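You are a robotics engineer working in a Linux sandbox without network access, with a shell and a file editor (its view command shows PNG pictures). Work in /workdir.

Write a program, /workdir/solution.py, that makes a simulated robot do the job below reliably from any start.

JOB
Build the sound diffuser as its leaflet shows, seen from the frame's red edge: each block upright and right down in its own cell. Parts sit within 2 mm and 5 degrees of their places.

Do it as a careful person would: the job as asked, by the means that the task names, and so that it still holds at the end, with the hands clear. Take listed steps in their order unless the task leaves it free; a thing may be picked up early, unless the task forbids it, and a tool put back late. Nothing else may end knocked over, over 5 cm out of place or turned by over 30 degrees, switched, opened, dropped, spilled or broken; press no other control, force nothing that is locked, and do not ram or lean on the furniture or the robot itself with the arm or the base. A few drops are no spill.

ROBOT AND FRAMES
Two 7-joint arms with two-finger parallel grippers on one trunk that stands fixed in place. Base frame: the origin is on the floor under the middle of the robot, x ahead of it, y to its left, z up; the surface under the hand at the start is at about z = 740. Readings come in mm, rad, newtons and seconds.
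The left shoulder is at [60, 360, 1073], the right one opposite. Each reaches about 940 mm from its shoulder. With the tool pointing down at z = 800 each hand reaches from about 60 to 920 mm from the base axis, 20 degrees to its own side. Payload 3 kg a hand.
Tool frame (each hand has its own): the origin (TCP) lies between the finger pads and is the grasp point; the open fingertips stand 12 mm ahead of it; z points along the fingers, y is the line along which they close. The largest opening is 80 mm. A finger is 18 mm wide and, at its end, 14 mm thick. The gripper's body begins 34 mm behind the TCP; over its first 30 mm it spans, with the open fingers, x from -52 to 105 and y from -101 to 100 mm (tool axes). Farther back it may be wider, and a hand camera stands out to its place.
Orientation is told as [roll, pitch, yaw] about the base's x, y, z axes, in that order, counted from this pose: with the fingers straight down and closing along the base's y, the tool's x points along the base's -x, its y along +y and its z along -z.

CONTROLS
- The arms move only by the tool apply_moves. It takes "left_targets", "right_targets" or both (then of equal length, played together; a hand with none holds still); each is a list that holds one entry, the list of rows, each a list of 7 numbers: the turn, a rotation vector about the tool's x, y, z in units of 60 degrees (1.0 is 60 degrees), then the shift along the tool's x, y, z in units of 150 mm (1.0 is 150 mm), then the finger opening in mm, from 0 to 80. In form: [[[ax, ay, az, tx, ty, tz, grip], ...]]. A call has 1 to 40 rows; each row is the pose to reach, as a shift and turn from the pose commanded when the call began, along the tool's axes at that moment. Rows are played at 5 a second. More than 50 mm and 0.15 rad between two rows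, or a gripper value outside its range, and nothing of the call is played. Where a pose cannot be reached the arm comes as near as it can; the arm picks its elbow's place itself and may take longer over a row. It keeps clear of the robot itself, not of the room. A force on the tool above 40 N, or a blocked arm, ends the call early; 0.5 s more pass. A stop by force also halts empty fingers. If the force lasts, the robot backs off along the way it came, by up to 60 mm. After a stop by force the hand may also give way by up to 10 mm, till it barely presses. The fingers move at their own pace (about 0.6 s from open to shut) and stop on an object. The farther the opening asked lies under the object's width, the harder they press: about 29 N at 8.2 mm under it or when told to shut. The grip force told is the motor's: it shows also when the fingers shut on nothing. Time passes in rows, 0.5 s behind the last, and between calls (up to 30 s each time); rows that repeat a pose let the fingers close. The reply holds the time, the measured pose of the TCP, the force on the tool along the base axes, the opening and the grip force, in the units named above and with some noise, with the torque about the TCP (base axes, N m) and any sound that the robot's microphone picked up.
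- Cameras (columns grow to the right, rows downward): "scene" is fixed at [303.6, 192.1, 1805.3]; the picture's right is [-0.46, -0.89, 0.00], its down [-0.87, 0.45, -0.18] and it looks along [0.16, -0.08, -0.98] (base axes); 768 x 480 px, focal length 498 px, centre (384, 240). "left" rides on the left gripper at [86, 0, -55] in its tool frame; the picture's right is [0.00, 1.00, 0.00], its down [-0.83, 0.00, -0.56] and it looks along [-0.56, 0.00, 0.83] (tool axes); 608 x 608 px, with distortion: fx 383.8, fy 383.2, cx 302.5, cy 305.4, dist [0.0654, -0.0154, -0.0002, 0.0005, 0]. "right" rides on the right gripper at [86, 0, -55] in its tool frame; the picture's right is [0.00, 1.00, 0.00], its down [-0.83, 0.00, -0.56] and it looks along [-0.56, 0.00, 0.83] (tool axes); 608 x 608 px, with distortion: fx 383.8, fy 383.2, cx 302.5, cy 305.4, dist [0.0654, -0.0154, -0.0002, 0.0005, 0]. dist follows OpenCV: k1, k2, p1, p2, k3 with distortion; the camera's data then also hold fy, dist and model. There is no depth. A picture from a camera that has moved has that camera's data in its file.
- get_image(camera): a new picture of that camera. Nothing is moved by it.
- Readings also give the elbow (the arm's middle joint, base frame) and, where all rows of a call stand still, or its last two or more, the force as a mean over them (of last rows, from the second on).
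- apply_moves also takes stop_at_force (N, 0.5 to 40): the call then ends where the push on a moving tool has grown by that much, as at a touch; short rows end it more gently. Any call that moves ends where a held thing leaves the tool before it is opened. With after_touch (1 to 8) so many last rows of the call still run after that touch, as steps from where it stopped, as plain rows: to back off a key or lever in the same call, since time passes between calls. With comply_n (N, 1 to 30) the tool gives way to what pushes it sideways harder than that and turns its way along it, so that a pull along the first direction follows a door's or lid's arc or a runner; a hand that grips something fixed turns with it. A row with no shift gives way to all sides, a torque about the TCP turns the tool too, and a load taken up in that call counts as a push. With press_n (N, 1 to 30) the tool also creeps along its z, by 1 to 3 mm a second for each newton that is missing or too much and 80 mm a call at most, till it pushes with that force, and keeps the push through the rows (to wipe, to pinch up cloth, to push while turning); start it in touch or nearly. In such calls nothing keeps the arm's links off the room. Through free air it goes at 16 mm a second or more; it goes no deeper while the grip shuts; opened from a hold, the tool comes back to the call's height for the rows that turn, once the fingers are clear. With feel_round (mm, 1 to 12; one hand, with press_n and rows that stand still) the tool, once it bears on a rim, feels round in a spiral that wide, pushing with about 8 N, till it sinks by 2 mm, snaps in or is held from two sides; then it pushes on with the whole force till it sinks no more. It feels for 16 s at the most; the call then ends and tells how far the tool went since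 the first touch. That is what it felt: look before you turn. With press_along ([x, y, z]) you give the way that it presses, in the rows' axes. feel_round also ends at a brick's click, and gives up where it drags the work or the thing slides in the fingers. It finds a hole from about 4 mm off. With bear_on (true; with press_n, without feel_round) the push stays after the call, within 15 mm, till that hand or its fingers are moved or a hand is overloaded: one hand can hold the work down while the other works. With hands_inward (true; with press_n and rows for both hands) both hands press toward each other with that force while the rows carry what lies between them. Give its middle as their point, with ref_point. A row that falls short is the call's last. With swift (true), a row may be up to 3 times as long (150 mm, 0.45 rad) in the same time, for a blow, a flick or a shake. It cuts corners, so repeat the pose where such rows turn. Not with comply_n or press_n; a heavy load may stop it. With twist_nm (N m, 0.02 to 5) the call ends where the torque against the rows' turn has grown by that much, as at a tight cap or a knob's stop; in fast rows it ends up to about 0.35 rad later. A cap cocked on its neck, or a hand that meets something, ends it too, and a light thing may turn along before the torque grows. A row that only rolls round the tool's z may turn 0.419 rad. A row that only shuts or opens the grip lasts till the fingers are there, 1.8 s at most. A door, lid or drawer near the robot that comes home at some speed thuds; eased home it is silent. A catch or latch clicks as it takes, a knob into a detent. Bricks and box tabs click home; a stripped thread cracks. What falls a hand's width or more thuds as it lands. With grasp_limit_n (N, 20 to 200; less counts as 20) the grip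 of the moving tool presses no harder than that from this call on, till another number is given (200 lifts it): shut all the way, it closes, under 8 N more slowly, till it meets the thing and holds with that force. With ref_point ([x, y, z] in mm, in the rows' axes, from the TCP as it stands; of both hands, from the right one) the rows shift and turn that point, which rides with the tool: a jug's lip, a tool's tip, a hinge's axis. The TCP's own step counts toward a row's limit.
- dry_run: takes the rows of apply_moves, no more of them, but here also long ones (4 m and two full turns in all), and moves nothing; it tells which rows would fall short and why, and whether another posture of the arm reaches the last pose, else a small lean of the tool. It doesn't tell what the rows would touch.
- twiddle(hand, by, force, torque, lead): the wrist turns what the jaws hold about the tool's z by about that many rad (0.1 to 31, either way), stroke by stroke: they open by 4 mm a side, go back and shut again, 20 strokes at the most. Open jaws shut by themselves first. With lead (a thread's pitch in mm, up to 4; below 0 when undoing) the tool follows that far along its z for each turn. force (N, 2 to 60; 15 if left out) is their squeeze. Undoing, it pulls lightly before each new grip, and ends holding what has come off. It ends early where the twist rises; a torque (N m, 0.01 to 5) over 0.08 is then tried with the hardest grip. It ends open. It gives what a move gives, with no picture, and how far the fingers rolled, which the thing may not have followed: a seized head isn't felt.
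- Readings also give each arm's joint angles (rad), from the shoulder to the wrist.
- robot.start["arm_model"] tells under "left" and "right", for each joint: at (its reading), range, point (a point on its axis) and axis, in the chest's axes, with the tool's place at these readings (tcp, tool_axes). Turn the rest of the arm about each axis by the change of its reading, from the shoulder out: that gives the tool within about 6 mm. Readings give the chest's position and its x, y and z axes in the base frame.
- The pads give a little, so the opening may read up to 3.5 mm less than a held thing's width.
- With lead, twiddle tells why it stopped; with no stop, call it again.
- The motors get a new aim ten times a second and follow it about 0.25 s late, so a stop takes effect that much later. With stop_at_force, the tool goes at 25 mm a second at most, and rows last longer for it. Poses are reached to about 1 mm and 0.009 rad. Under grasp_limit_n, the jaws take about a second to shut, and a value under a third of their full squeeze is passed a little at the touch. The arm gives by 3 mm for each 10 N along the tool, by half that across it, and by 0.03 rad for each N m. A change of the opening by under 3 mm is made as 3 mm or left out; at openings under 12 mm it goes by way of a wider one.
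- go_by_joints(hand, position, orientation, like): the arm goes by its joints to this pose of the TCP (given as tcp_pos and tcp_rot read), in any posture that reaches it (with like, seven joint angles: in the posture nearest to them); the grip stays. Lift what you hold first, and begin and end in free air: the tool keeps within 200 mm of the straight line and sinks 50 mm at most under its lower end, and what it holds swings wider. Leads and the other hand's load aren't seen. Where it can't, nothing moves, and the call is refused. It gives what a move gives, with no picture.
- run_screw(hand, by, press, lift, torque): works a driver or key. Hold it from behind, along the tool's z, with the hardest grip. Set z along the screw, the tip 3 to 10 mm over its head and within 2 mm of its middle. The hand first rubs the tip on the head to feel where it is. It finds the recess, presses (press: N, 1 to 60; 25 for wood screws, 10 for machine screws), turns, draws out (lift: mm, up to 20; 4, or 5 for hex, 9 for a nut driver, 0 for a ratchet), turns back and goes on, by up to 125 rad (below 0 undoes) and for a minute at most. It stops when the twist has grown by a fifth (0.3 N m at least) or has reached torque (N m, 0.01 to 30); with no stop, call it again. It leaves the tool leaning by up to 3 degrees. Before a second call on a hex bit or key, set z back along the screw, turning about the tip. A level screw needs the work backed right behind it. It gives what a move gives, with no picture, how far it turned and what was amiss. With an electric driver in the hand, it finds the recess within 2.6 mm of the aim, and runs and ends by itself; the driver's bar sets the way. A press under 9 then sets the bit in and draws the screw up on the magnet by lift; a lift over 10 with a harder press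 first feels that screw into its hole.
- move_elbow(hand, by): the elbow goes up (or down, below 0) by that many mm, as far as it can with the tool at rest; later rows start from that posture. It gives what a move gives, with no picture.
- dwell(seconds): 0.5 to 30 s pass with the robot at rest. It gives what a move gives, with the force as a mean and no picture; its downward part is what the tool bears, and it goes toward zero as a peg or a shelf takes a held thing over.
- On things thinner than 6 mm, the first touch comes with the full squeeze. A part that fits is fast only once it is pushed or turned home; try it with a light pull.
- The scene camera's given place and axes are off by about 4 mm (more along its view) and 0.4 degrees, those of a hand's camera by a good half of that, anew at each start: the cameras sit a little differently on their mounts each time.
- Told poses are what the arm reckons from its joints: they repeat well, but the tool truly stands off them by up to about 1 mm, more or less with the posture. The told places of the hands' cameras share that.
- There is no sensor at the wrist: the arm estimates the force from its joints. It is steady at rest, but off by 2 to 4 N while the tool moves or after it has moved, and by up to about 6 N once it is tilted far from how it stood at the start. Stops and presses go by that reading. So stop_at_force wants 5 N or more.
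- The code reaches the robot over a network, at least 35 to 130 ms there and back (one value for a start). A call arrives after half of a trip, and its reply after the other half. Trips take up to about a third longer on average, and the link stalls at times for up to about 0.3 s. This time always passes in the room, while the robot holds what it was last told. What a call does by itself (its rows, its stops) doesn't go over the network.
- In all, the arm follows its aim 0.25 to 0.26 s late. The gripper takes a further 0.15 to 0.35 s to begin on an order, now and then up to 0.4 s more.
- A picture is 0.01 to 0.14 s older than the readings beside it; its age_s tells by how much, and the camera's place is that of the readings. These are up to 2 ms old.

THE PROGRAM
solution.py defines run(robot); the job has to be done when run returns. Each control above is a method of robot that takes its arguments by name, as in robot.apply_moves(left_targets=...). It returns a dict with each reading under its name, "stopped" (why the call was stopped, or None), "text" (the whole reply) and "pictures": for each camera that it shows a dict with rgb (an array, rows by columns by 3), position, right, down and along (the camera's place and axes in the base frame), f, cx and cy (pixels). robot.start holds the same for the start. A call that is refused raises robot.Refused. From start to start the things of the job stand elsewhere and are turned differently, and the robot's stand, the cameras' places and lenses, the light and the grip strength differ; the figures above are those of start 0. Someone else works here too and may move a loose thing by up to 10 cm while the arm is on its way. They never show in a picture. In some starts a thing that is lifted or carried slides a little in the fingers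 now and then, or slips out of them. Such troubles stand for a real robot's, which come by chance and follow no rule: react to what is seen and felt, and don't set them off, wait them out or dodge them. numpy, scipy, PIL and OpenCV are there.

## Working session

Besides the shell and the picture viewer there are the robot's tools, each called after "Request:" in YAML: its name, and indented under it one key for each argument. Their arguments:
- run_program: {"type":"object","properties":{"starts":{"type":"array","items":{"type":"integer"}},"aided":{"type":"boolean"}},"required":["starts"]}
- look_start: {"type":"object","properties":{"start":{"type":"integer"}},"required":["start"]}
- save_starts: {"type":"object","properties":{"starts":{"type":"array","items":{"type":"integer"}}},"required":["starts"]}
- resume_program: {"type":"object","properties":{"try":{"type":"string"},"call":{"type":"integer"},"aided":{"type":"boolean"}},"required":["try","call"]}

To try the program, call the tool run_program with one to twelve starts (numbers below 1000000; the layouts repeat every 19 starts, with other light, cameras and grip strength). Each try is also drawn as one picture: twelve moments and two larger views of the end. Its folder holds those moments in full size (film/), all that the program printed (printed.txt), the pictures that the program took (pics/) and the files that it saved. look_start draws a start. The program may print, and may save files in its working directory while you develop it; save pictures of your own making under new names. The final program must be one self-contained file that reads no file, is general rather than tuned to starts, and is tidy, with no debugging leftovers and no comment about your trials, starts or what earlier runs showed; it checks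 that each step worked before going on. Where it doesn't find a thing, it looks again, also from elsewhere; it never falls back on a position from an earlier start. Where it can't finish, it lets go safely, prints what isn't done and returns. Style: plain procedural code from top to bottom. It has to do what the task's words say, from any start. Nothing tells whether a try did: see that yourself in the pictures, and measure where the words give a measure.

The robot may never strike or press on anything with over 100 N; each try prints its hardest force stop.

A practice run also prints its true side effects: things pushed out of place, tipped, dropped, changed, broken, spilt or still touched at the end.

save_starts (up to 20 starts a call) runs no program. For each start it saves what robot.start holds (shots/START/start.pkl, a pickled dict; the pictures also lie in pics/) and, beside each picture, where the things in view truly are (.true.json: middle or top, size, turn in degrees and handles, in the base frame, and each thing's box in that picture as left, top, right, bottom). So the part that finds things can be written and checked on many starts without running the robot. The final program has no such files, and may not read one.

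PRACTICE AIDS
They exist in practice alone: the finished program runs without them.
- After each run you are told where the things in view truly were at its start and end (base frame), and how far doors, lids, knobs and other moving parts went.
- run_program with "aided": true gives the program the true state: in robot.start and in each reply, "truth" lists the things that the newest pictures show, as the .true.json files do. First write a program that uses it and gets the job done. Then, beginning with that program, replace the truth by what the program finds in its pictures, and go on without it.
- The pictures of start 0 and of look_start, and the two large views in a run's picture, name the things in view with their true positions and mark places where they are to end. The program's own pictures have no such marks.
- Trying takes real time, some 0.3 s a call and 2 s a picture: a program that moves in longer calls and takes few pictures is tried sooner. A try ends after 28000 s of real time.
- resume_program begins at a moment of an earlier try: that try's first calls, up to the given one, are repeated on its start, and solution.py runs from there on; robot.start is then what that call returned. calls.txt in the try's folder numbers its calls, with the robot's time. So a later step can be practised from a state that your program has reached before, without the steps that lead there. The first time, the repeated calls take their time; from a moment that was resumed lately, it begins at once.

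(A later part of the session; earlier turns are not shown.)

```bash
cd /workdir && cat src/e_scene.py
```

```text
# ---------------------------------------------------------------- getting to know the table

def calibrate_hand(job, hand, frame):
    """Looks at the frame from close by and calibrates the hand's camera on it. Gives the frame's pose, or None."""
    side = HANDS[hand]
    views = [look_at(job, hand, apply(frame, [0, side * y, 0]), away, pitch, -side * yaw)
             for y, away, pitch, yaw in ((20, 250, 20, 0), (40, 230, 5, 50), (20, 250, 8, -25), (30, 240, -8, 10))]
    frame, mount, share = calibrate(views, frame, job["mount"][hand])
    log(job, "calibrated", hand, frame[:3, 3], Rotation.from_matrix(frame[:3, :3]).as_rotvec(degrees=True), share)  #DBG
    if share < 0.6:
        return None
    job["mount"][hand] = mount
    job["cast"][hand] = job["cast"][hand] + colour_cast([{**view, "camera": view["tool"] @ mount}
                                                         for view in views], frame)
    return frame


def find_frame(job):
    """Looks for the frame from one place after another and measures it with each hand. Tells whether that worked."""
    for hand, x, y in (("right", 560, -110), ("left", 560, 110), ("right", 680, -200), ("right", 450, -150),
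                       ("right", 560, -350), ("left", 600, 330), ("right", 600, -30)):
        rough = spot_frame(look_at(job, hand, np.array([x, y, TABLE_Z + 30]), 380, 12, 0))
        frames = [None] if rough is None else [calibrate_hand(job, each, rough) for each in HANDS]
        if all(frame is not None for frame in frames):
            job["frame"] = pose((frames[0][:3, 3] + frames[1][:3, 3]) / 2,
                                turn("z", heading(frames[0][:3, 0] + frames[1][:3, 0])))
            for each, frame in zip(HANDS, frames):
                job["correction"][each] = job["frame"] @ np.linalg.inv(frame)
                job["aim"][each] = job["correction"][each] @ job["aim"][each]
            return True
    return False


def read_leaflet(job):
    """Reads the plan till two views from different places agree. Notes the plan and where the leaflet stands."""
    readings = []
    for pitch, y in itertools.product((0, 10, -8), (-110, -30, -190, 50, 130, 220)):
        hand = "left" if apply(job["frame"], [0, y, 0])[1] > 30 else "right"
        reading = plan_in_view(look_at(job, hand, apply(job["frame"], [130, y, 10]), 290, pitch, 0))
        log(job, "leaflet", hand, y, pitch, reading and "".join(reading[0][cell][:2] for cell in CELLS))  #DBG
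        if reading is None:
            continue
        for earlier in readings:
            if earlier[0] == reading[0] and np.linalg.norm(earlier[1] - reading[1]) > 55:
                job["plan"] = reading[0]
                job["fixtures"].append(leaflet_box(earlier, reading))
                return True
        readings.append(reading)
    return False


def measure_mat(job, views):
    """The mat's front edge and its two sides in the frame's axes: how far its colour runs on from the frame."""
    grid = plane_grid((-400, -500), (-FRAME_HALF[0] - 10, 501), -FRAME_HEIGHT, 4.0)
    points = apply(job["frame"], grid)
    logs = np.array([np.where(hidden(view, points, [])[..., None], np.nan, sample(view["log"], project(view, points)))
                     for view in views])
    hues = logs - logs.mean(-1, keepdims=True)
    middle = grid.shape[1] // 2
    mat_hue = np.nanmedian(hues[:, -12:, middle - 25:middle + 25].reshape(-1, 3), 0)
    is_mat = (np.linalg.norm(hues - mat_hue, axis=-1) < 0.15).any(0)
    depth = np.cumprod(is_mat[::-1, middle - 30:middle + 30].mean(1) > 0.4).sum()
    across = is_mat[-max(depth, 1):].mean(0) > 0.3
    right, left = np.cumprod(across[middle::-1]).sum(), np.cumprod(across[middle:]).sum()
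    return grid[-1, 0, 0] + 2 - 4 * depth, 2.0 - 4 * right, 4 * left - 2.0


def note_fixtures(job, views):
    """Notes the table, the mat and the frame as boxes, and keeps the hands off what lies beside the mat."""
    frame = job["mat axes"] = job["frame"]
    front, right, left = job["mat"] = measure_mat(job, views)
    table, mat = -FRAME_HEIGHT - MAT_THICKNESS, -FRAME_HEIGHT
    job["ground"] = [box_between(frame, (-900, -900, table - 100), (900, 900, table)),
                     box_between(frame, (front, right, table), (FRAME_HALF[0] + 30, left, mat)), frame_box(frame)]
    job["fixtures"] += [box_between(frame, (front - 10, edge + side * 30, table), (300, side * 900, table + 50))
                        for edge, side in ((right, -1), (left, 1))]
    log(job, "mat", job["mat"])  #DBG


def cell_pose(frame, cell, colour):
    return frame @ pose(cell_middle(cell) + (HEIGHT[colour] / 2 - CELL_DEPTH) * UP)


def cell_of(job, block):
    """The cell in which the block stands upright and right down, or None."""
    for cell in CELLS:
        if distance(block["pose"], cell_pose(job["frame"], cell, block["colour"])) < 4 and lean(block["pose"]) < 4:
            return cell
    return None


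def is_built_in(job, block):
    return job["plan"].get(cell_of(job, block)) == block["colour"]


def open_cells(job):
    built = [cell_of(job, block) for block in job["blocks"] if is_built_in(job, block)]
    return [cell for cell in CELLS if cell not in built]


def other_boxes(job, block):
    return [box_of(other) for other in job["blocks"] if other is not block]


def hiding_boxes(job, block):
    """What may hide a part of the block: the other blocks and the frame."""
    return other_boxes(job, block) + job["ground"][2:]


def missing(job, colour):
    return list(job["plan"].values()).count(colour) - sum(block["colour"] == colour for block in job["blocks"])


def is_known(job, block):
    return any(other is block for other in job["blocks"])


def forget(job, block):
    job["blocks"] = [other for other in job["blocks"] if other is not block]


def settled(job, matrix, colour):
    """The pose with a face flat on the table, the mat or the frame, or None if the block doesn't rest that way."""
    axis = np.abs(matrix[2, :3]).argmax()
    up = matrix[:3, axis] * np.sign(matrix[2, axis])
    levels = job["frame"][2, 3] - np.array([0, CELL_DEPTH, FRAME_HEIGHT, FRAME_HEIGHT + MAT_THICKNESS])
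    offsets = levels + half_size(colour)[axis] - matrix[2, 3]
    offset = offsets[np.abs(offsets).argmin()]
    if up[2] < np.cos(np.radians(4)) or abs(offset) > 3:
        return None
    return pose(matrix[:3, 3] + offset * UP, Rotation.from_rotvec(np.cross(up, UP)).as_matrix() @ matrix[:3, :3])


def refit(job, block, views, reaches=(6, 4, 2.5, 2), turning=0.2):
    """The block as the views have it, with its "share" of fitting edges, less what it lacks of its colour.

    It may turn by about that many rad, but a block that rests flat is kept flat.
    """
    colour, others = block["colour"], hiding_boxes(job, block)
    start, spread = settled(job, block["pose"], colour), [4] * 3 + [0.75 * turning] * 3
    if start is None:
        start = block["pose"]
    else:
        vertical = np.abs(start[2, :3]) > 0.7
        spread = np.r_[np.where(vertical, 0.05, 5), np.where(vertical, turning, 0.001)]
    matrix, share = fit_box(views, start, half_size(colour), others, spread, reaches)
    seen = {"colour": colour, "pose": matrix}
    return {**seen, "share": share - max(0.6 - (colour_share(views, seen, others) or 0), 0)}


def is_near_cube(block):
    return abs(HEIGHT[block["colour"]] - SIDE) < 5


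def rolled(block, axis):
    """The block in the same place, but with what was that axis of it as its own z."""
    return {**block, "pose": block["pose"] @ pose(rotation=np.roll(np.eye(3), 2 - axis, 1))}


def look_closely(job, target, pitch, yaws):
    """A view of the target with the hand, the distance and the yaw that are easiest and clear of the fixtures."""
    def awkwardness(choice):
        hand, *aspect = choice
        tool = outlook(job, hand, *aspect)
        is_clear = clearance(hand_and_load(tool, OPEN, []), job["fixtures"]) > 20
        return not is_clear, min(strain(job, hand, tool), 100) + 2 * (hand != job["hand"]) + aspect[1] / 20

    return look_at(job, *min(itertools.product(HANDS, [target], (220, 300, 380), [pitch], yaws), key=awkwardness))


def look_from_above(job, block):
    """Looks straight down on a block to confirm it, and to see which way up a near cube is. Tells whether it is there."""
    view = look_closely(job, block["pose"][:3, 3], PLUMB, (0, -50, 50, -100, 100))
    seen = refit(job, block, [view])
    if is_near_cube(block):
        seen = refit(job, rolled(seen, short_axis(view, *box_of(seen), hiding_boxes(job, block))), [view])
    log(job, "  above", show(seen), seen["pose"][:3, 3] - block["pose"][:3, 3])  #DBG
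    is_there = seen["share"] + block["share"] > 1.2
    if is_there and is_near_cube(block):
        block["pose"] = seen["pose"]
    return is_there


def is_possible(job, block):
    """Whether the block rests on something without being inside it.

    It may dip into the frame if it leans or is in a cell, and it may have pushed other blocks aside a little.
    """
    *floors, frame = job["ground"]
    to_floors, to_frame, to_blocks = (clearance([box_of(block)], boxes)
                                      for boxes in (floors, [frame], other_boxes(job, block)))
    in_cell = any(distance(block["pose"], cell_pose(job["frame"], cell, block["colour"])) < 4 for cell in CELLS)
    may_dip = in_cell or settled(job, block["pose"], block["colour"]) is None
    return to_floors > -3 and to_blocks > -6 and to_frame > -3 - CELL_DEPTH * may_dip and min(to_floors, to_frame,
                                                                                              to_blocks) < 4


def fitted_freely(job, views, colour, guesses):
    """Blocks of this colour, fitted in any stance from each of the guessed poses."""
    half, others = half_size(colour), hiding_boxes(job, None)
    poses = [fit_box(views, guess, half, others, [5, 5, 5, 0.2, 0.2, 0.2], (8, 6, 4, 2.5))[0] for guess in guesses]
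    return sorted((refit(job, {"colour": colour, "pose": matrix}, views, (3, 2)) for matrix in poses),
                  key=lambda block: -block["share"])


def standing_blocks(job, views, hull, corner, colour):
    """Fitted guesses for blocks of this colour that stand upright on the table, the mat or the frame."""
    stances, blocks = [turn("z", yaw) for yaw in np.arange(0, 90, 7.5)], []
    for floor in job["ground"]:
        guesses = hull_guesses(hull, colour, stances, highest(floor) + HEIGHT[colour] / 2 - corner[2, 3])
        for guess in itertools.islice(guesses, missing(job, colour) + 3):
            matrix, _ = fit_box(views, corner @ guess, half_size(colour), hiding_boxes(job, None),
                                [5, 5, 0.5, 0.01, 0.01, 0.2], (8, 6, 4, 2.5))
            blocks.append(refit(job, {"colour": colour, "pose": matrix}, views, (3, 2)))
    return blocks


def fallen_blocks(job, views, hull, corner, colour):
    """Fitted guesses for blocks of this colour in any stance, or in an open cell."""
    others = hiding_boxes(job, None)
    stances = [turn("zyz", [spin, tilt, yaw]) for tilt in range(0, 91, 15) for spin in (0, 30, 60)
               for yaw in np.linspace(0, 360, int(24 * np.sin(np.radians(tilt))) + 1, endpoint=False)]
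    rough = ({"colour": colour, "pose": corner @ guess} for guess in hull_guesses(hull, colour, stances, None))
    borne = (block for block in rough if clearance([box_of(block)], job["ground"] + others) < 12)
    guesses = [guess for block in itertools.islice(borne, missing(job, colour) + 3)
               for guess in snap_to_edges(views, block, others)]
    blocks = fitted_freely(job, views, colour,
                           guesses + [cell_pose(job["frame"], cell, colour) for cell in open_cells(job)])
    return blocks + [refit(job, rolled(block, axis), views) for block in blocks[:5] if is_near_cube(block)
                     for axis in (0, 1)]


def is_same_place(first, second):
    """Whether two poses agree, whichever axis is which."""
    return distance(first, second) < 5 and np.abs(first[:3, :3].T @ second[:3, :3]).max(0).min() > 0.985


def add_missing_blocks(job, views):
    """Searches the views for the missing blocks: the likely stances and places first, and the clear finds first."""
    front, right, left = job["mat"]
    on_mat, on_table = ((front - 8, right - 8), (FRAME_HALF[0] + 70, left + 8)), ((-330, -460), (260, 460))
    refuted = []
    for search, (low, high), least_share in ((standing_blocks, on_table, SURE), (fallen_blocks, on_mat, SURE),
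                                             (standing_blocks, on_table, 0.6), (fallen_blocks, on_table, 0.55)):
        colours = [colour for colour in HEIGHT if missing(job, colour) > 0]
        if not colours:
            break
        corner = job["mat axes"] @ pose([*low, -30])
        hull = colour_hull(views, corner, [*np.subtract(high, low), 210], job["blocks"], job["fixtures"][0])
        found = [block for colour in colours for block in search(job, views, hull, corner, colour)]
        for block in sorted(found, key=lambda block: (is_near_cube(block), -block["share"])):
            if (block["share"] < least_share or missing(job, block["colour"]) <= 0 or not is_possible(job, block)
                    or any(is_same_place(block["pose"], place) for place in refuted)):
                continue
            if (block["share"] >= SURE and not is_near_cube(block)) or look_from_above(job, block):
                job["blocks"].append({**block, "moves": 0})
                log(job, "  found", show(block), search is fallen_blocks)  #DBG
            else:
                refuted.append(block["pose"])


def follow_frame(job, views):
    """Measures the frame anew. If it has been pushed, the blocks in its cells have gone along."""
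    old, built = job["frame"], [block for block in job["blocks"] if is_built_in(job, block)]

    def match(view, placed, reach):
        return match_frame(view, placed,
                           [(placed @ np.linalg.inv(old) @ box, half) for box, half in map(box_of, built)], reach)

    for guess in itertools.chain([old], map(spot_frame, views[-6:] if open_cells(job) else [])):
        if guess is None:
            continue
        frame, share = fit_edges(views, pose([*guess[:2, 3], old[2, 3]], guess[:3, :3]), match,
                                 [20, 20, 0.001, 1e-5, 1e-5, 0.2], (20, 14, 9, 6, 4, 2.5, 2))
        log(job, "  FRAME" if share < 0.5 or distance(frame, old) + 2 * angle_between(frame, old) > 2.5 else "  still", share, frame[:3, 3] - old[:3, 3], angle_between(frame, old))  #DBG
        if share < 0.4:
            continue
        if distance(frame, old) + 2 * angle_between(frame, old) > 2.5:
            job["frame"], job["ground"][2] = frame, frame_box(frame)
            for block in built:
                block["pose"] = frame @ np.linalg.inv(old) @ block["pose"]
        return


def check_seat(job, block, views):
    """Forgets a built-in block whose cell doesn't show its colour, and corrects one that is clearly seen to stand askew."""
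    others = hiding_boxes(job, block)
    share = colour_share(views, block, others)
    if share is None:
        return
    seated = refit(job, block, views)
    if not open_cells(job): log(job, "  seated", block["colour"], share, seated["share"])  #DBG
    if share < 0.4:
        log(job, "  seated block gone", show(block), share)  #DBG
        forget(job, block)
    elif seated["share"] < 0.6:
        without = {**job, "blocks": [other for other in job["blocks"] if other is not block]}
        askew = fitted_freely(without, views, block["colour"], snap_to_edges(views, block, others))[0]
        log(job, "  askew?", show(seated), show(askew))  #DBG
        if askew["share"] > 0.8 and not is_near_cube(block):
            log(job, "  seated block gone askew", show(askew))  #DBG
            block.update(askew, moves=0)


def update_blocks(job, views):
    """Drops the blocks that are no longer where they were, and adds those that the views show anew.

    A block in its cell may only be covered by one that isn't found yet, so those in the cells are checked last.
    """
    for block in [block for block in job["blocks"] if not is_built_in(job, block)]:
        block.update(refit(job, block, views))
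        if block["share"] < 0.6:
            forget(job, block)
    add_missing_blocks(job, views)
    if len(job["blocks"]) == len(CELLS):
        for block in [block for block in job["blocks"] if is_built_in(job, block)]:
            check_seat(job, block, views)
        add_missing_blocks(job, views)


def survey(job):
    """Looks over the table from both sides, and from other places while a block is missing.

    Close looks come first: at where a block was lost, or down into the frame once it is full.
    """
    views = []
    if "lost at" in job:
        target = np.r_[job.pop("lost at")[:2], job["frame"][2, 3]]
        views = [look_closely(job, target, pitch, yaws)
                 for pitch, yaws in ((0, (50, 75)), (PLUMB, (0, -50, 50)), (0, (-50, -75)))]
    elif not open_cells(job):
        views = [look_closely(job, apply(job["frame"], [0, y, 60]), PLUMB, (0,)) for y in (-85, 0, 85)]
    for outlooks in (((-120, 90, 400, 18, 0), (-150, 220, 400, 23, 0), (-20, 290, 400, 12, 0)),
                     ((-200, 60, 300, 25, 30), (-180, 280, 300, 5, -30), (20, 200, 300, 25, 20), (10, 40, 280, 25, 0)),
                     ((-110, 170, 280, 25, -20), (-240, 320, 330, 20, 20), (60, 320, 330, 25, -20),
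                      (70, 90, 330, 10, 30))):
        for hand in sorted(HANDS, key=lambda hand: hand != job["hand"]):
            side = HANDS[hand]
            views += [look_at(job, hand, apply(job["frame"], [x, side * y, -FRAME_HEIGHT]), away, pitch, -side * yaw)
                      for x, y, away, pitch, yaw in outlooks]
        if not job["ground"]:
            note_fixtures(job, views)
        keep_state(job, "survey", len(views))  #DBG
        follow_frame(job, views)
        update_blocks(job, views)
        log(job, "survey", len(views), {colour: missing(job, colour) for colour in HEIGHT})  #DBG
        if len(job["blocks"]) == len(CELLS):
            break
```

```bash
cd /workdir && cat src/f_plan.py src/g_act.py src/h_run.py
```

```text
# ---------------------------------------------------------------- choosing what to move, and how

def has_fallen(job, block):
    """Whether the block lies, leans, or stands on or in the frame where it doesn't belong."""
    is_raised = lowest(box_of(block)) > job["frame"][2, 3] - FRAME_HEIGHT + 4
    return not is_built_in(job, block) and (lean(block["pose"]) > 4 or is_raised)


def grasps_for(job, block):
    """Poses of the tool in the block's own axes, and what speaks against each. A fallen block may be taken anywhere."""
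    top = HEIGHT[block["colour"]] / 2
    holds = [(tilt, 0, top - depth) for tilt in (0, -8, 8, -15, 15, -30, 30) for depth in (11, 7, 2)]
    sides = [turn("xz", [end, side]) for end in (0, 180) for side in range(0, 360, 90)]
    if has_fallen(job, block):
        holds += itertools.product(range(-105, 106, 15), (-19, -14, -7, 0, 7, 14, 19),
                                   {top - 4, top - 11, max(top - 33, 0), 0})
        sides = QUARTER_TURNS if is_near_cube(block) else sides
    tools = np.array([pose([x, 0, z], turn("y", tilt) @ TOOL_DOWN) for tilt, x, z in holds])
    pads = tools[:, :3, 3] + 2 * tools[:, :3, 2]
    insets = np.minimum(SIDE / 2 - np.abs(pads[:, 0]), top - np.abs(pads[:, 2]))
    costs = np.maximum(13 - insets, 0) ** 2 / 10 + 6 * np.maximum(4 - insets, 0)
    return np.concatenate([pose(rotation=side) @ tools[insets > 1] for side in sides]), np.tile(costs[insets > 1],
                                                                                                len(sides))


def strain(job, hand, tools):
    """How awkward each pose of the tool is for the arm; infinite where it is out of the question."""
    side = HANDS[hand]
    stretches = np.array([stretch(job, hand, pose(height * UP) @ tools) for height in (0, 70, 140)])
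    longest, shortest = stretches.max(0), stretches.min(0)
    yaw, tilt = yaw_of(tools), np.degrees(np.arccos(np.clip(-tools[..., 2, 2], -1, 1)))
    twist = side * (heading(tools[..., :3, 3] - job["shoulder"][hand]) - yaw)
    cost = (np.abs(yaw) / 50 + tilt / 6 + np.maximum(tilt - 45, 0) / 3
            + np.maximum(longest - 640, 0) / 10 + np.maximum(230 - shortest, 0) / 5)
    for failed in job["failed"]:
        cost = cost + 15 * (distance(tools, failed) < 12) * (np.abs(tools - failed)[..., :3, :3].max((-1, -2)) < 0.15)
    possible = ((tilt < 65) & (np.abs(tools[..., 2, 1]) < 0.6) & (twist > -105) & (twist < 150) & (np.abs(yaw) < 150)
                & (longest < FULL_STRETCH) & (shortest > 205) & (side * tools[..., 1, 3] > -360))
    return np.where(possible, cost, np.inf)


def swept(boxes, direction):
    """The boxes, again and again on their way up in that direction."""
    return [(shifted(box, height * direction), half) for height in (0, 15, 35, 70, 120) for box, half in boxes]


def blockers(job, block, place, grasp, margin=2.0):
    """The ids of the blocks that keep the hand from getting down to the block at that place and up again with it.

    None if something else is in the way.
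    """
    tool, box = place @ grasp, (place, half_size(block["colour"]))
    hand = hand_and_load(tool, AJAR, [])
    fixtures = [fixture for fixture in job["fixtures"] if clearance([box], [fixture]) > -15]
    if clearance(hand, [box] + job["ground"]) < margin or clearance(swept(body_boxes(tool), way_up(tool)),
                                                                    fixtures) < margin:
        return None
    boxes = other_boxes(job, None)
    allowed = -2.0 + np.minimum(gaps_to([box], boxes), 0) * (place is block["pose"])
    in_the_way = (gaps_to(swept(hand, way_up(tool)), boxes) < margin) | (gaps_to(swept([box], UP), boxes) < allowed)
    return frozenset(id(other) for other in itertools.compress(job["blocks"], in_the_way) if other is not block)


def can_follow(job, hand, way):
    """Asks the robot whether the arm can follow these poses from where it is."""
    make_room_for(job, hand)
    rows = [row_for(np.linalg.inv(job["aim"][hand]) @ tool, job["grip"][hand]) for tool in way]
    reply = job["robot"].dry_run(**{hand + "_targets": [rows]})
    if "short" in reply["text"]: log(job, "dry run", hand, way[3][:3, 3], way[-1][:3, 3], reply["text"][:200])  #DBG
    return "fall short" not in reply["text"]


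def is_in_reach(job, hand, block, grasp, goal):
    """Whether the arm can go to the block and on with it to the goal."""
    take, leave = block["pose"] @ grasp, goal @ grasp
    carry = route({**job, "held": block}, take, leave, [(np.linalg.inv(grasp), half_size(block["colour"]))])
    return can_follow(job, hand, route(job, job["aim"][hand], take, []) + [take] + carry + [leave])


def transfers_for(job, wishes):
    """The ways to bring a block to one of its goals, easiest first, from wishes of (block, goals, their costs).

    Each is given as (hand, block, grasp, goal), with the blocks that bar it; a barred way only if no fewer bar an easier one.
    """
    corners = np.concatenate([apply(box, body_points(half, 0)) for box, half in hand_and_load(np.eye(4), AJAR, [])])
    options = []
    for (block, goals, goal_costs), hand in itertools.product(wishes, HANDS):
        grasps, grasp_costs = grasps_for(job, block)
        taking = grasp_costs + strain(job, hand, block["pose"] @ grasps) + (hand != job["hand"])
        for k in np.flatnonzero(np.isfinite(taking)):
            tools = goals @ grasps[k]
            is_above_mat = (tools[:, 2, :3] @ corners.T).min(1) + tools[:, 2, 3] > job["frame"][2, 3] - FRAME_HEIGHT + 2
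            costs = np.where(is_above_mat, taking[k] + goal_costs + strain(job, hand, tools), np.inf)
            options += [(costs[n], hand, block, k, grasps[k], goals[n]) for n in np.flatnonzero(np.isfinite(costs))]
    at_start, groups = {}, []
    for _, hand, block, k, grasp, goal in sorted(options, key=lambda option: option[0]):
        if (id(block), k) not in at_start:
            at_start[id(block), k] = blockers(job, block, block["pose"], grasp)
        first = at_start[id(block), k]
        if first is None or any(group <= first for group in groups):
            continue
        second = blockers(job, block, goal, grasp)
        if second is not None and not any(group <= first | second for group in groups):
            groups += [first | second] if first | second else []
            yield (hand, block, grasp, goal), first | second


def best_transfer(job, wishes):
    """The easiest transfer that nothing bars and that the arm can follow, or None."""
    free = (transfer for transfer, group in transfers_for(job, wishes) if not group)
    return next((transfer for transfer in itertools.islice(free, 60) if is_in_reach(job, *transfer)), None)


def into_cells(job, colour):
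    """Wishes for the loose blocks of a colour. Blocks and cells pair up from right to left, which suits the arms."""
    blocks = sorted((block for block in job["blocks"] if block["colour"] == colour and not is_built_in(job, block)),
                    key=lambda block: block["pose"][1, 3])
    seats = sorted((cell_pose(job["frame"], cell, colour) for cell in open_cells(job) if job["plan"][cell] == colour),
                   key=lambda seat: seat[1, 3])
    turns = [pose(rotation=turn("xz", [end, side])) for end in (0, 180) for side in range(0, 360, 90)]
    goals, ranks = np.array([seat @ each for seat in seats for each in turns]), np.repeat(range(len(seats)), len(turns))
    return [(block, goals, 4.0 * np.abs(ranks - rank)) for rank, block in enumerate(blocks)]


def onto_mat(job, block, may_lie=False, keep_clear=()):
    """The wish to have a block upright on a roomy spot of the mat that both hands reach; with may_lie, or else lying.

    With boxes to keep clear, it is set aside: out of them, and toward the mat's sides.
    """
    front, right, left = job["mat"]
    half = half_size(block["colour"])
    own = plane_grid((front + 35, right + 35), (30, left - 30), -FRAME_HEIGHT, 30.0).reshape(-1, 3)
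    spots = apply(job["mat axes"], own)
    taken = [box[:3, 3] for box, _ in other_boxes(job, block)] + [apply(job["frame"], cell_middle(cell))
                                                                  for cell in CELLS]
    room = np.linalg.norm((spots[:, None] - taken)[..., :2], axis=-1).min(1)
    if keep_clear:
        is_clear = gaps_to(keep_clear, [(pose(spot + half[2] * UP, job["frame"][:3, :3]), half) for spot in spots]) > 8
        costs = np.where(is_clear, np.maximum(100 - room, 0) / 3 + np.maximum(240 - np.abs(own[:, 1]), 0) / 20, np.inf)
    else:
        tools = np.array([pose(spot + 100 * UP, TOOL_DOWN) for spot in spots])
        costs = (np.maximum(200 - room, 0)
                 + np.maximum(np.max([stretch(job, hand, tools) for hand in HANDS], 0) - 560, 0)) / 8
    costs[room < 65] = np.inf
    goals = []
    for k, stance in itertools.product(np.argsort(costs)[:20], job["frame"][:3, :3] @ QUARTER_TURNS):
        is_lying = abs(stance[2, 2]) < 0.5
        if may_lie or not is_lying:
            goal = pose(spots[k] + (np.abs(stance[2]) @ half) * UP, stance)
            goals.append((goal, 5 + costs[k] + is_lying * (40 + 5 * abs(stance[0, 2]))))
    return (block, *(np.array(column) for column in zip(*goals)))


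def spare_place(job, hand, block, hold):
    """A pose on the mat in which the block can be set down as it is held, or None."""
    _, goals, costs = onto_mat(job, block, True)
    grasp, load = np.linalg.inv(hold), [(hold, half_size(block["colour"]))]
    costs = costs + strain(job, hand, goals @ grasp)
    for goal in goals[np.argsort(costs)[:np.isfinite(costs).sum()]]:
        if (blockers(job, block, goal, grasp) == frozenset()
                and can_follow(job, hand, route(job, job["aim"][hand], goal @ grasp, load) + [goal @ grasp])):
            return goal
    return None


def first_wishes(job, wishes, stay, keep_clear=(), depth=3):
    """The wishes, if nothing bars one of them; else the wish for the first move that clears the way; else None.

    stay holds the ids of the blocks that aren't to be set aside.
    """
    barred = []
    for transfer, group in transfers_for(job, wishes):
        if not group:
            return wishes
        if depth and not group & stay:
            barred.append((transfer, [block for block in job["blocks"] if id(block) in group]))
    barred.sort(key=lambda each: sum(1 + is_built_in(job, block) for block in each[1]))
    for (_, block, grasp, goal), group in barred[:2 * depth]:
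        load = [(np.linalg.inv(grasp), half_size(block["colour"]))]
        space = list(keep_clear)
        for tool in (block["pose"] @ grasp, goal @ grasp):
            space += swept(hand_and_load(tool, AJAR, load), way_up(tool))
        after, steps = job, []
        for other in sorted(group, key=lambda other: -highest(box_of(other))):
            wish = onto_mat(after, other, has_fallen(job, other), space)
            steps.append(first_wishes(after, [wish], stay | {id(block)}, space, depth - 1))
            after = {**after, "blocks": [each for each in after["blocks"] if each is not other]}
            if steps[-1] is None:
                break
        else:
            return steps[0]
    return None


def transfer_toward(job, wishes, stay):
    """A transfer that fulfils one of the wishes, or the first one that it takes to clear the way for that; or None."""
    return best_transfer(job, first_wishes(job, wishes, stay) or [])


def next_transfer(job, colour):
    """The next move toward setting in a block of this colour, or None.

    What has just fallen comes first, and only for that a block may come out of its cell again.
    """
    wishes = into_cells(job, colour)
    loose = [block for block, _, _ in wishes]
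    direct = [wish for wish in wishes if lean(wish[0]["pose"]) <= 4]
    worn = {id(block) for block in job["blocks"] if block["moves"] > 5}
    for block in job["blocks"]:
        if has_fallen(job, block) and not block["moves"]:
            transfer = transfer_toward(job, [onto_mat(job, block, True)]
                                       + [wish for wish in direct if wish[0] is block], worn)
            if transfer:
                return transfer
    stay = worn | {id(block) for block in job["blocks"] if is_built_in(job, block)}
    fallen = [block for block in loose if has_fallen(job, block) and id(block) not in worn]
    movable = [block for block in loose if block["moves"] < 1 + 2 * has_fallen(job, block)]
    return (best_transfer(job, direct)
            or transfer_toward(job, direct + [onto_mat(job, block) for block in fallen], stay)
            or transfer_toward(job, [onto_mat(job, block, True) for block in movable], stay))


# ---------------------------------------------------------------- taking and setting down

def is_holding(job, hand):
    return abs(job["reading"][hand + "_grip_width"] - SIDE) < 4


def feel_to(job, hand, goals, step=20.0):
    """Moves slowly and stops at a touch. Tells whether the tool arrived without one."""
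    return move(job, hand, goals, step, stop_at_force=TOUCH)


def let_go(job, hand):
    """Opens the fingers, unless they have shut on nothing, and rises clear of everything."""
    if job["reading"][hand + "_grip_width"] > 5:
        set_grip(job, hand, AJAR)
    job["held"] = None
    move(job, hand, [raised(job["aim"][hand], [], free_level(job))])
    lift_elbow(job, hand)


def look_again(job, hand, block, is_between_fingers=False):
    """Measures a block anew from where the hand is. Tells whether it is still there, as far as can be seen.

    Between the fingers only one face of it may show, which tells little of how it is turned.
    """
    view = take_view(job, hand)
    if colour_share([view], block, hiding_boxes(job, block)) is None:
        log(job, "  hidden")  #DBG
        return True
    turning, least_share = (0.01, 0.25) if is_between_fingers else (0.2, 0.45)
    seen = refit(job, block, [view], (10, 6, 4, 2.5, 2), turning)
    log(job, "  look", show(seen), seen["pose"][:3, 3] - block["pose"][:3, 3])  #DBG
    if seen["share"] < least_share:
        keep_state(job, "look", block)  #DBG
        forget(job, block)
        return False
    block.update(seen)
    return True


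def take(job, hand, block, grasp):
    """Goes down to the block and grips it, looking before each step. Gives its pose in the tool's axes, or None."""
    planned = block["pose"]
    job["grip"][hand] = AJAR
    if not travel(job, hand, planned @ grasp, []):
        job["failed"].append(planned @ grasp)
        return None
    for attempt in range(5):
        if not look_again(job, hand, block, attempt > 0):
            return None
        if distance(block["pose"], planned) > 8 or angle_between(block["pose"], planned) > 12:
            return None
        tool, wanted = tool_pose(job, hand), block["pose"] @ grasp
        if attempt and distance(tool, wanted) < 0.7 + 0.8 * attempt and angle_between(tool, wanted) < 2:
            set_grip(job, hand, SHUT)
            log(job, "  grip", job["reading"][hand + "_grip_width"], job["reading"][hand + "_grip_force"], (np.linalg.inv(tool) @ wanted)[:3, 3])  #DBG
            if is_holding(job, hand):
                return pose((np.linalg.inv(tool) @ wanted)[:3, 3] * [1, 0, 1]) @ np.linalg.inv(grasp)
            break
        if not feel_to(job, hand, [wanted @ np.linalg.inv(tool) @ job["aim"][hand]]):
            job["failed"].append(wanted)
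            break
    forget(job, block)
    return None


def loosen(job, hand, block):
    """Rights a held block that leans in a cell: wedged there, it would take the frame up with it."""
    axis = block["pose"][:3, 2] * np.sign(block["pose"][2, 2])
    foot = block["pose"][:3, 3] - axis * HEIGHT[block["colour"]] / 2
    middles = apply(job["frame"], [cell_middle(cell) - CELL_DEPTH / 2 * UP for cell in CELLS])
    if 3 < lean(block["pose"]) < 30 and np.linalg.norm(middles - foot, axis=1).min() < 9:
        log(job, "  FRAME loosen", show(block))  #DBG
        feel_to(job, hand, [nudge([*foot, *np.cross(axis, UP)]) @ pose(-foot) @ job["aim"][hand]], 3.0)


def measure_hold(job, hand, block, hold):
    """The block's pose in the tool's axes, and the view that shows it.

    The block is taken to have slid or swung in the fingers only where that fits the picture clearly better.
    """
    view, half, others = take_view(job, hand), half_size(block["colour"]), hiding_boxes(job, block)
    across, lengthwise = np.abs(hold[1, :3]) > 0.7, np.arange(3) == np.abs(hold[2, :3]).argmax()
    firm = np.r_[np.where(lengthwise, 0.05, 1), np.where(across, 0.01, 0.005)]
    loose = np.r_[np.where(across, 0.5, 5), np.where(across, 0.1, 0.01)]
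    matrix, share = fit_box([view], view["tool"] @ hold, half, others, firm)
    first = share  #DBG
    for swing, sink in itertools.product((0, -6, 6, -14, 14, -25, 25, -40, 40, -55, 55), (0, 5, 10, 15)):
        guess = shifted(view["tool"] @ pose(rotation=turn("y", swing)) @ hold, -sink * UP)
        other, other_share = fit_box([view], guess, half, others, loose, (10, 6, 4, 2.5, 2))
        if other_share - 0.12 > max(share, 0.3):
            matrix, share = other, other_share - 0.12
        if share > 0.65:
            break
    seen = np.linalg.inv(view["tool"]) @ matrix
    log(job, "  hold", first, "SLID" if share != first else "", other_share, swing, sink, seen[:3, 3] - hold[:3, 3], Rotation.from_matrix(seen[:3, :3] @ hold[:3, :3].T).as_rotvec(degrees=True))  #DBG
    return seen, view


def line_up(job, hand, block, hold, goal):
    """Brings the block's foot to where it is in the goal pose, making up for what the arm lags behind.

    Each correction ends going down, as the way into the cell does, so that the lag stays the same.
    """
    foot = [0, 0, -np.sign(goal[2, 2]) * HEIGHT[block["colour"]] / 2]
    aim = goal @ np.linalg.inv(hold)
    for _ in range(4):
        if not feel_to(job, hand, [shifted(aim, 5 * UP), aim], 3.0):
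            break
        error = (apply(goal, foot) - apply(tool_pose(job, hand) @ hold, foot)) * [1, 1, 0]
        log(job, "    line up", error)  #DBG
        if np.abs(error).max() < 0.45:
            break
        aim = shifted(aim, 0.8 * error)


def lower(job, hand, hold, goal):
    """Lowers the held block till it bears. Tells how far above the goal it is then."""
    for _ in range(2):
        feel_to(job, hand, [shifted(job["aim"][hand], (goal[2, 3] - 9 - (job["aim"][hand] @ hold)[2, 3]) * UP)], 2.5)
        above = (tool_pose(job, hand) @ hold)[2, 3] - goal[2, 3]
        log(job, "  down", (tool_pose(job, hand) @ hold)[:3, 3] - goal[:3, 3], job["reading"][hand + "_ft_force"])  #DBG
        if not 2 < above < CELL_DEPTH - 3:
            break
    return above


def set_down(job, hand, block, hold, goal):
    """Carries the held block to the goal and lowers it till it rests there. Tells whether it does, and the hold.

    A block that lands on the cell's rim is lifted and tried again a little to the side.
    """
    half = half_size(block["colour"])
    in_cell = cell_of(job, {**block, "pose": goal}) is not None
    if not travel(job, hand, goal @ np.linalg.inv(hold), [(hold, half)]) or not is_holding(job, hand):
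        return False, hold
    hold, view = measure_hold(job, hand, block, hold)
    grasp = np.linalg.inv(hold)
    if blockers(job, block, goal, grasp, -2.0) != frozenset() or not travel(job, hand, goal @ grasp, [(hold, half)]):
        return False, hold
    rim, target = CELL_DEPTH * in_cell, goal
    for offset in SEARCH_OFFSETS if in_cell else SEARCH_OFFSETS[:2]:
        feel_to(job, hand, [shifted(target, (rim + 7) * UP) @ np.linalg.inv(hold)])
        if not is_holding(job, hand):
            break
        hold, view = measure_hold(job, hand, block, hold)
        if in_cell:
            frame, share = fit_frame(view, job["frame"], other_boxes(job, block) + [(view["tool"] @ hold, half)])
            target = frame @ np.linalg.inv(job["frame"]) @ goal if share > 0.3 else goal
            log(job, "  frame", round(share, 2), target[:3, 3] - goal[:3, 3], offset)  #DBG
            line_up(job, hand, block, hold, shifted(target, [*offset, rim + 2]))
        if not is_holding(job, hand):
            break
        above = lower(job, hand, hold, target)
        if above <= (2 if in_cell else 6):
            return is_holding(job, hand), hold
        move(job, hand, [shifted(job["aim"][hand], 7 * UP)])
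        if above > rim + 5 and offset != (0, 0):
            break
    return False, hold


def put_down_here(job, hand):
    """Lowers a block that is still held till it bears, and lets go."""
    if job["held"] is not None and is_holding(job, hand):
        feel_to(job, hand, [shifted(job["aim"][hand], -300 * UP)])
    job["lost at"] = tool_pose(job, hand)[:3, 3]
    let_go(job, hand)


def transfer_block(job, hand, block, grasp, goal):
    """Moves one block to its goal, or failing that onto the mat. Tells whether the table is then as expected."""
    job["hand"] = hand
    hold = take(job, hand, block, grasp)
    if hold is None:
        let_go(job, hand)
        return is_known(job, block)
    job["held"], origin = block, block["pose"]
    loosen(job, hand, block)
    for attempt in range(4):
        is_down, hold = set_down(job, hand, block, hold, goal)
        if is_down or not is_holding(job, hand):
            break
        job["failed"].append(goal @ np.linalg.inv(hold))
        spare = spare_place(job, hand, block, hold)
        goal = origin if spare is None else spare
        log(job, "  FALLBACK", spare is not None, goal[:3, 3], lean(goal))  #DBG
    if not is_down:
        put_down_here(job, hand)
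        forget(job, block)
        return False
    let_go(job, hand)
    block.update(pose=goal, moves=block["moves"] + 1)
    if look_again(job, hand, block) and is_near_cube(block) and lean(origin) > 4:
        look_from_above(job, block)
    return is_known(job, block) and attempt == 0


# ---------------------------------------------------------------- the job

def build(job):
    """Does the leaflet's steps in their order. Gives the reason why it couldn't go on, or None."""
    if not find_frame(job):
        return "the frame wasn't found"
    if not read_leaflet(job):
        return "the leaflet's plan couldn't be read"
    survey(job)
    just_surveyed = True
    for _ in range(4 * len(CELLS)):
        wanted = {job["plan"][cell] for cell in open_cells(job)}
        colour = next((colour for colour in HEIGHT if colour in wanted), None)
        transfer = colour and next_transfer(job, colour)
        if not transfer and just_surveyed:
            return colour and f"no {colour} block was found that a hand can take and set in"
        if transfer:  #DBG
            log(job, "TRANSFER", transfer[0], show(transfer[1]), "grasp", transfer[2][:3, 3], "yaw", round(yaw_of(transfer[1]["pose"] @ transfer[2])), "tilt", round(lean(transfer[2])), "to", cell_of(job, {**transfer[1], "pose": transfer[3]}) or (transfer[3][:3, 3], round(lean(transfer[3]))), round(yaw_of(transfer[3] @ transfer[2])))  #DBG
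        just_surveyed = not (transfer and transfer_block(job, *transfer))
        if just_surveyed:
            survey(job)
    return "too many moves failed"


def run(robot):
    job = {"robot": robot, "reading": robot.start, "hand": "left", "held": None, "plan": {},
           "blocks": [], "ground": [], "fixtures": [], "failed": []}
    job["shoulder"] = {hand: np.add(robot.start["chest position"], robot.start["arm_model"][hand]["point"][0])
                       for hand in HANDS}
    job["correction"] = {hand: np.eye(4) for hand in HANDS}
    job["aim"] = {hand: tool_pose(job, hand) for hand in HANDS}
    job["grip"] = {hand: OPEN for hand in HANDS}
    job["mount"] = {hand: np.linalg.inv(job["aim"][hand]) @ camera_pose(robot.start["pictures"][hand])
                    for hand in HANDS}
    job["cast"] = {hand: np.zeros(3) for hand in HANDS}
    try:
        trouble = build(job)
    except robot.Refused as refusal:
        trouble = f"the robot refused a call ({refusal})"
        put_down_here(job, job["hand"])
    for hand in HANDS:
        park(job, hand)
    if trouble:
        print(f"Not finished: {trouble}. Cells still to fill, as (row from the red edge, column from the right):",
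              open_cells(job))
    else:
        print("The diffuser is built.")
```

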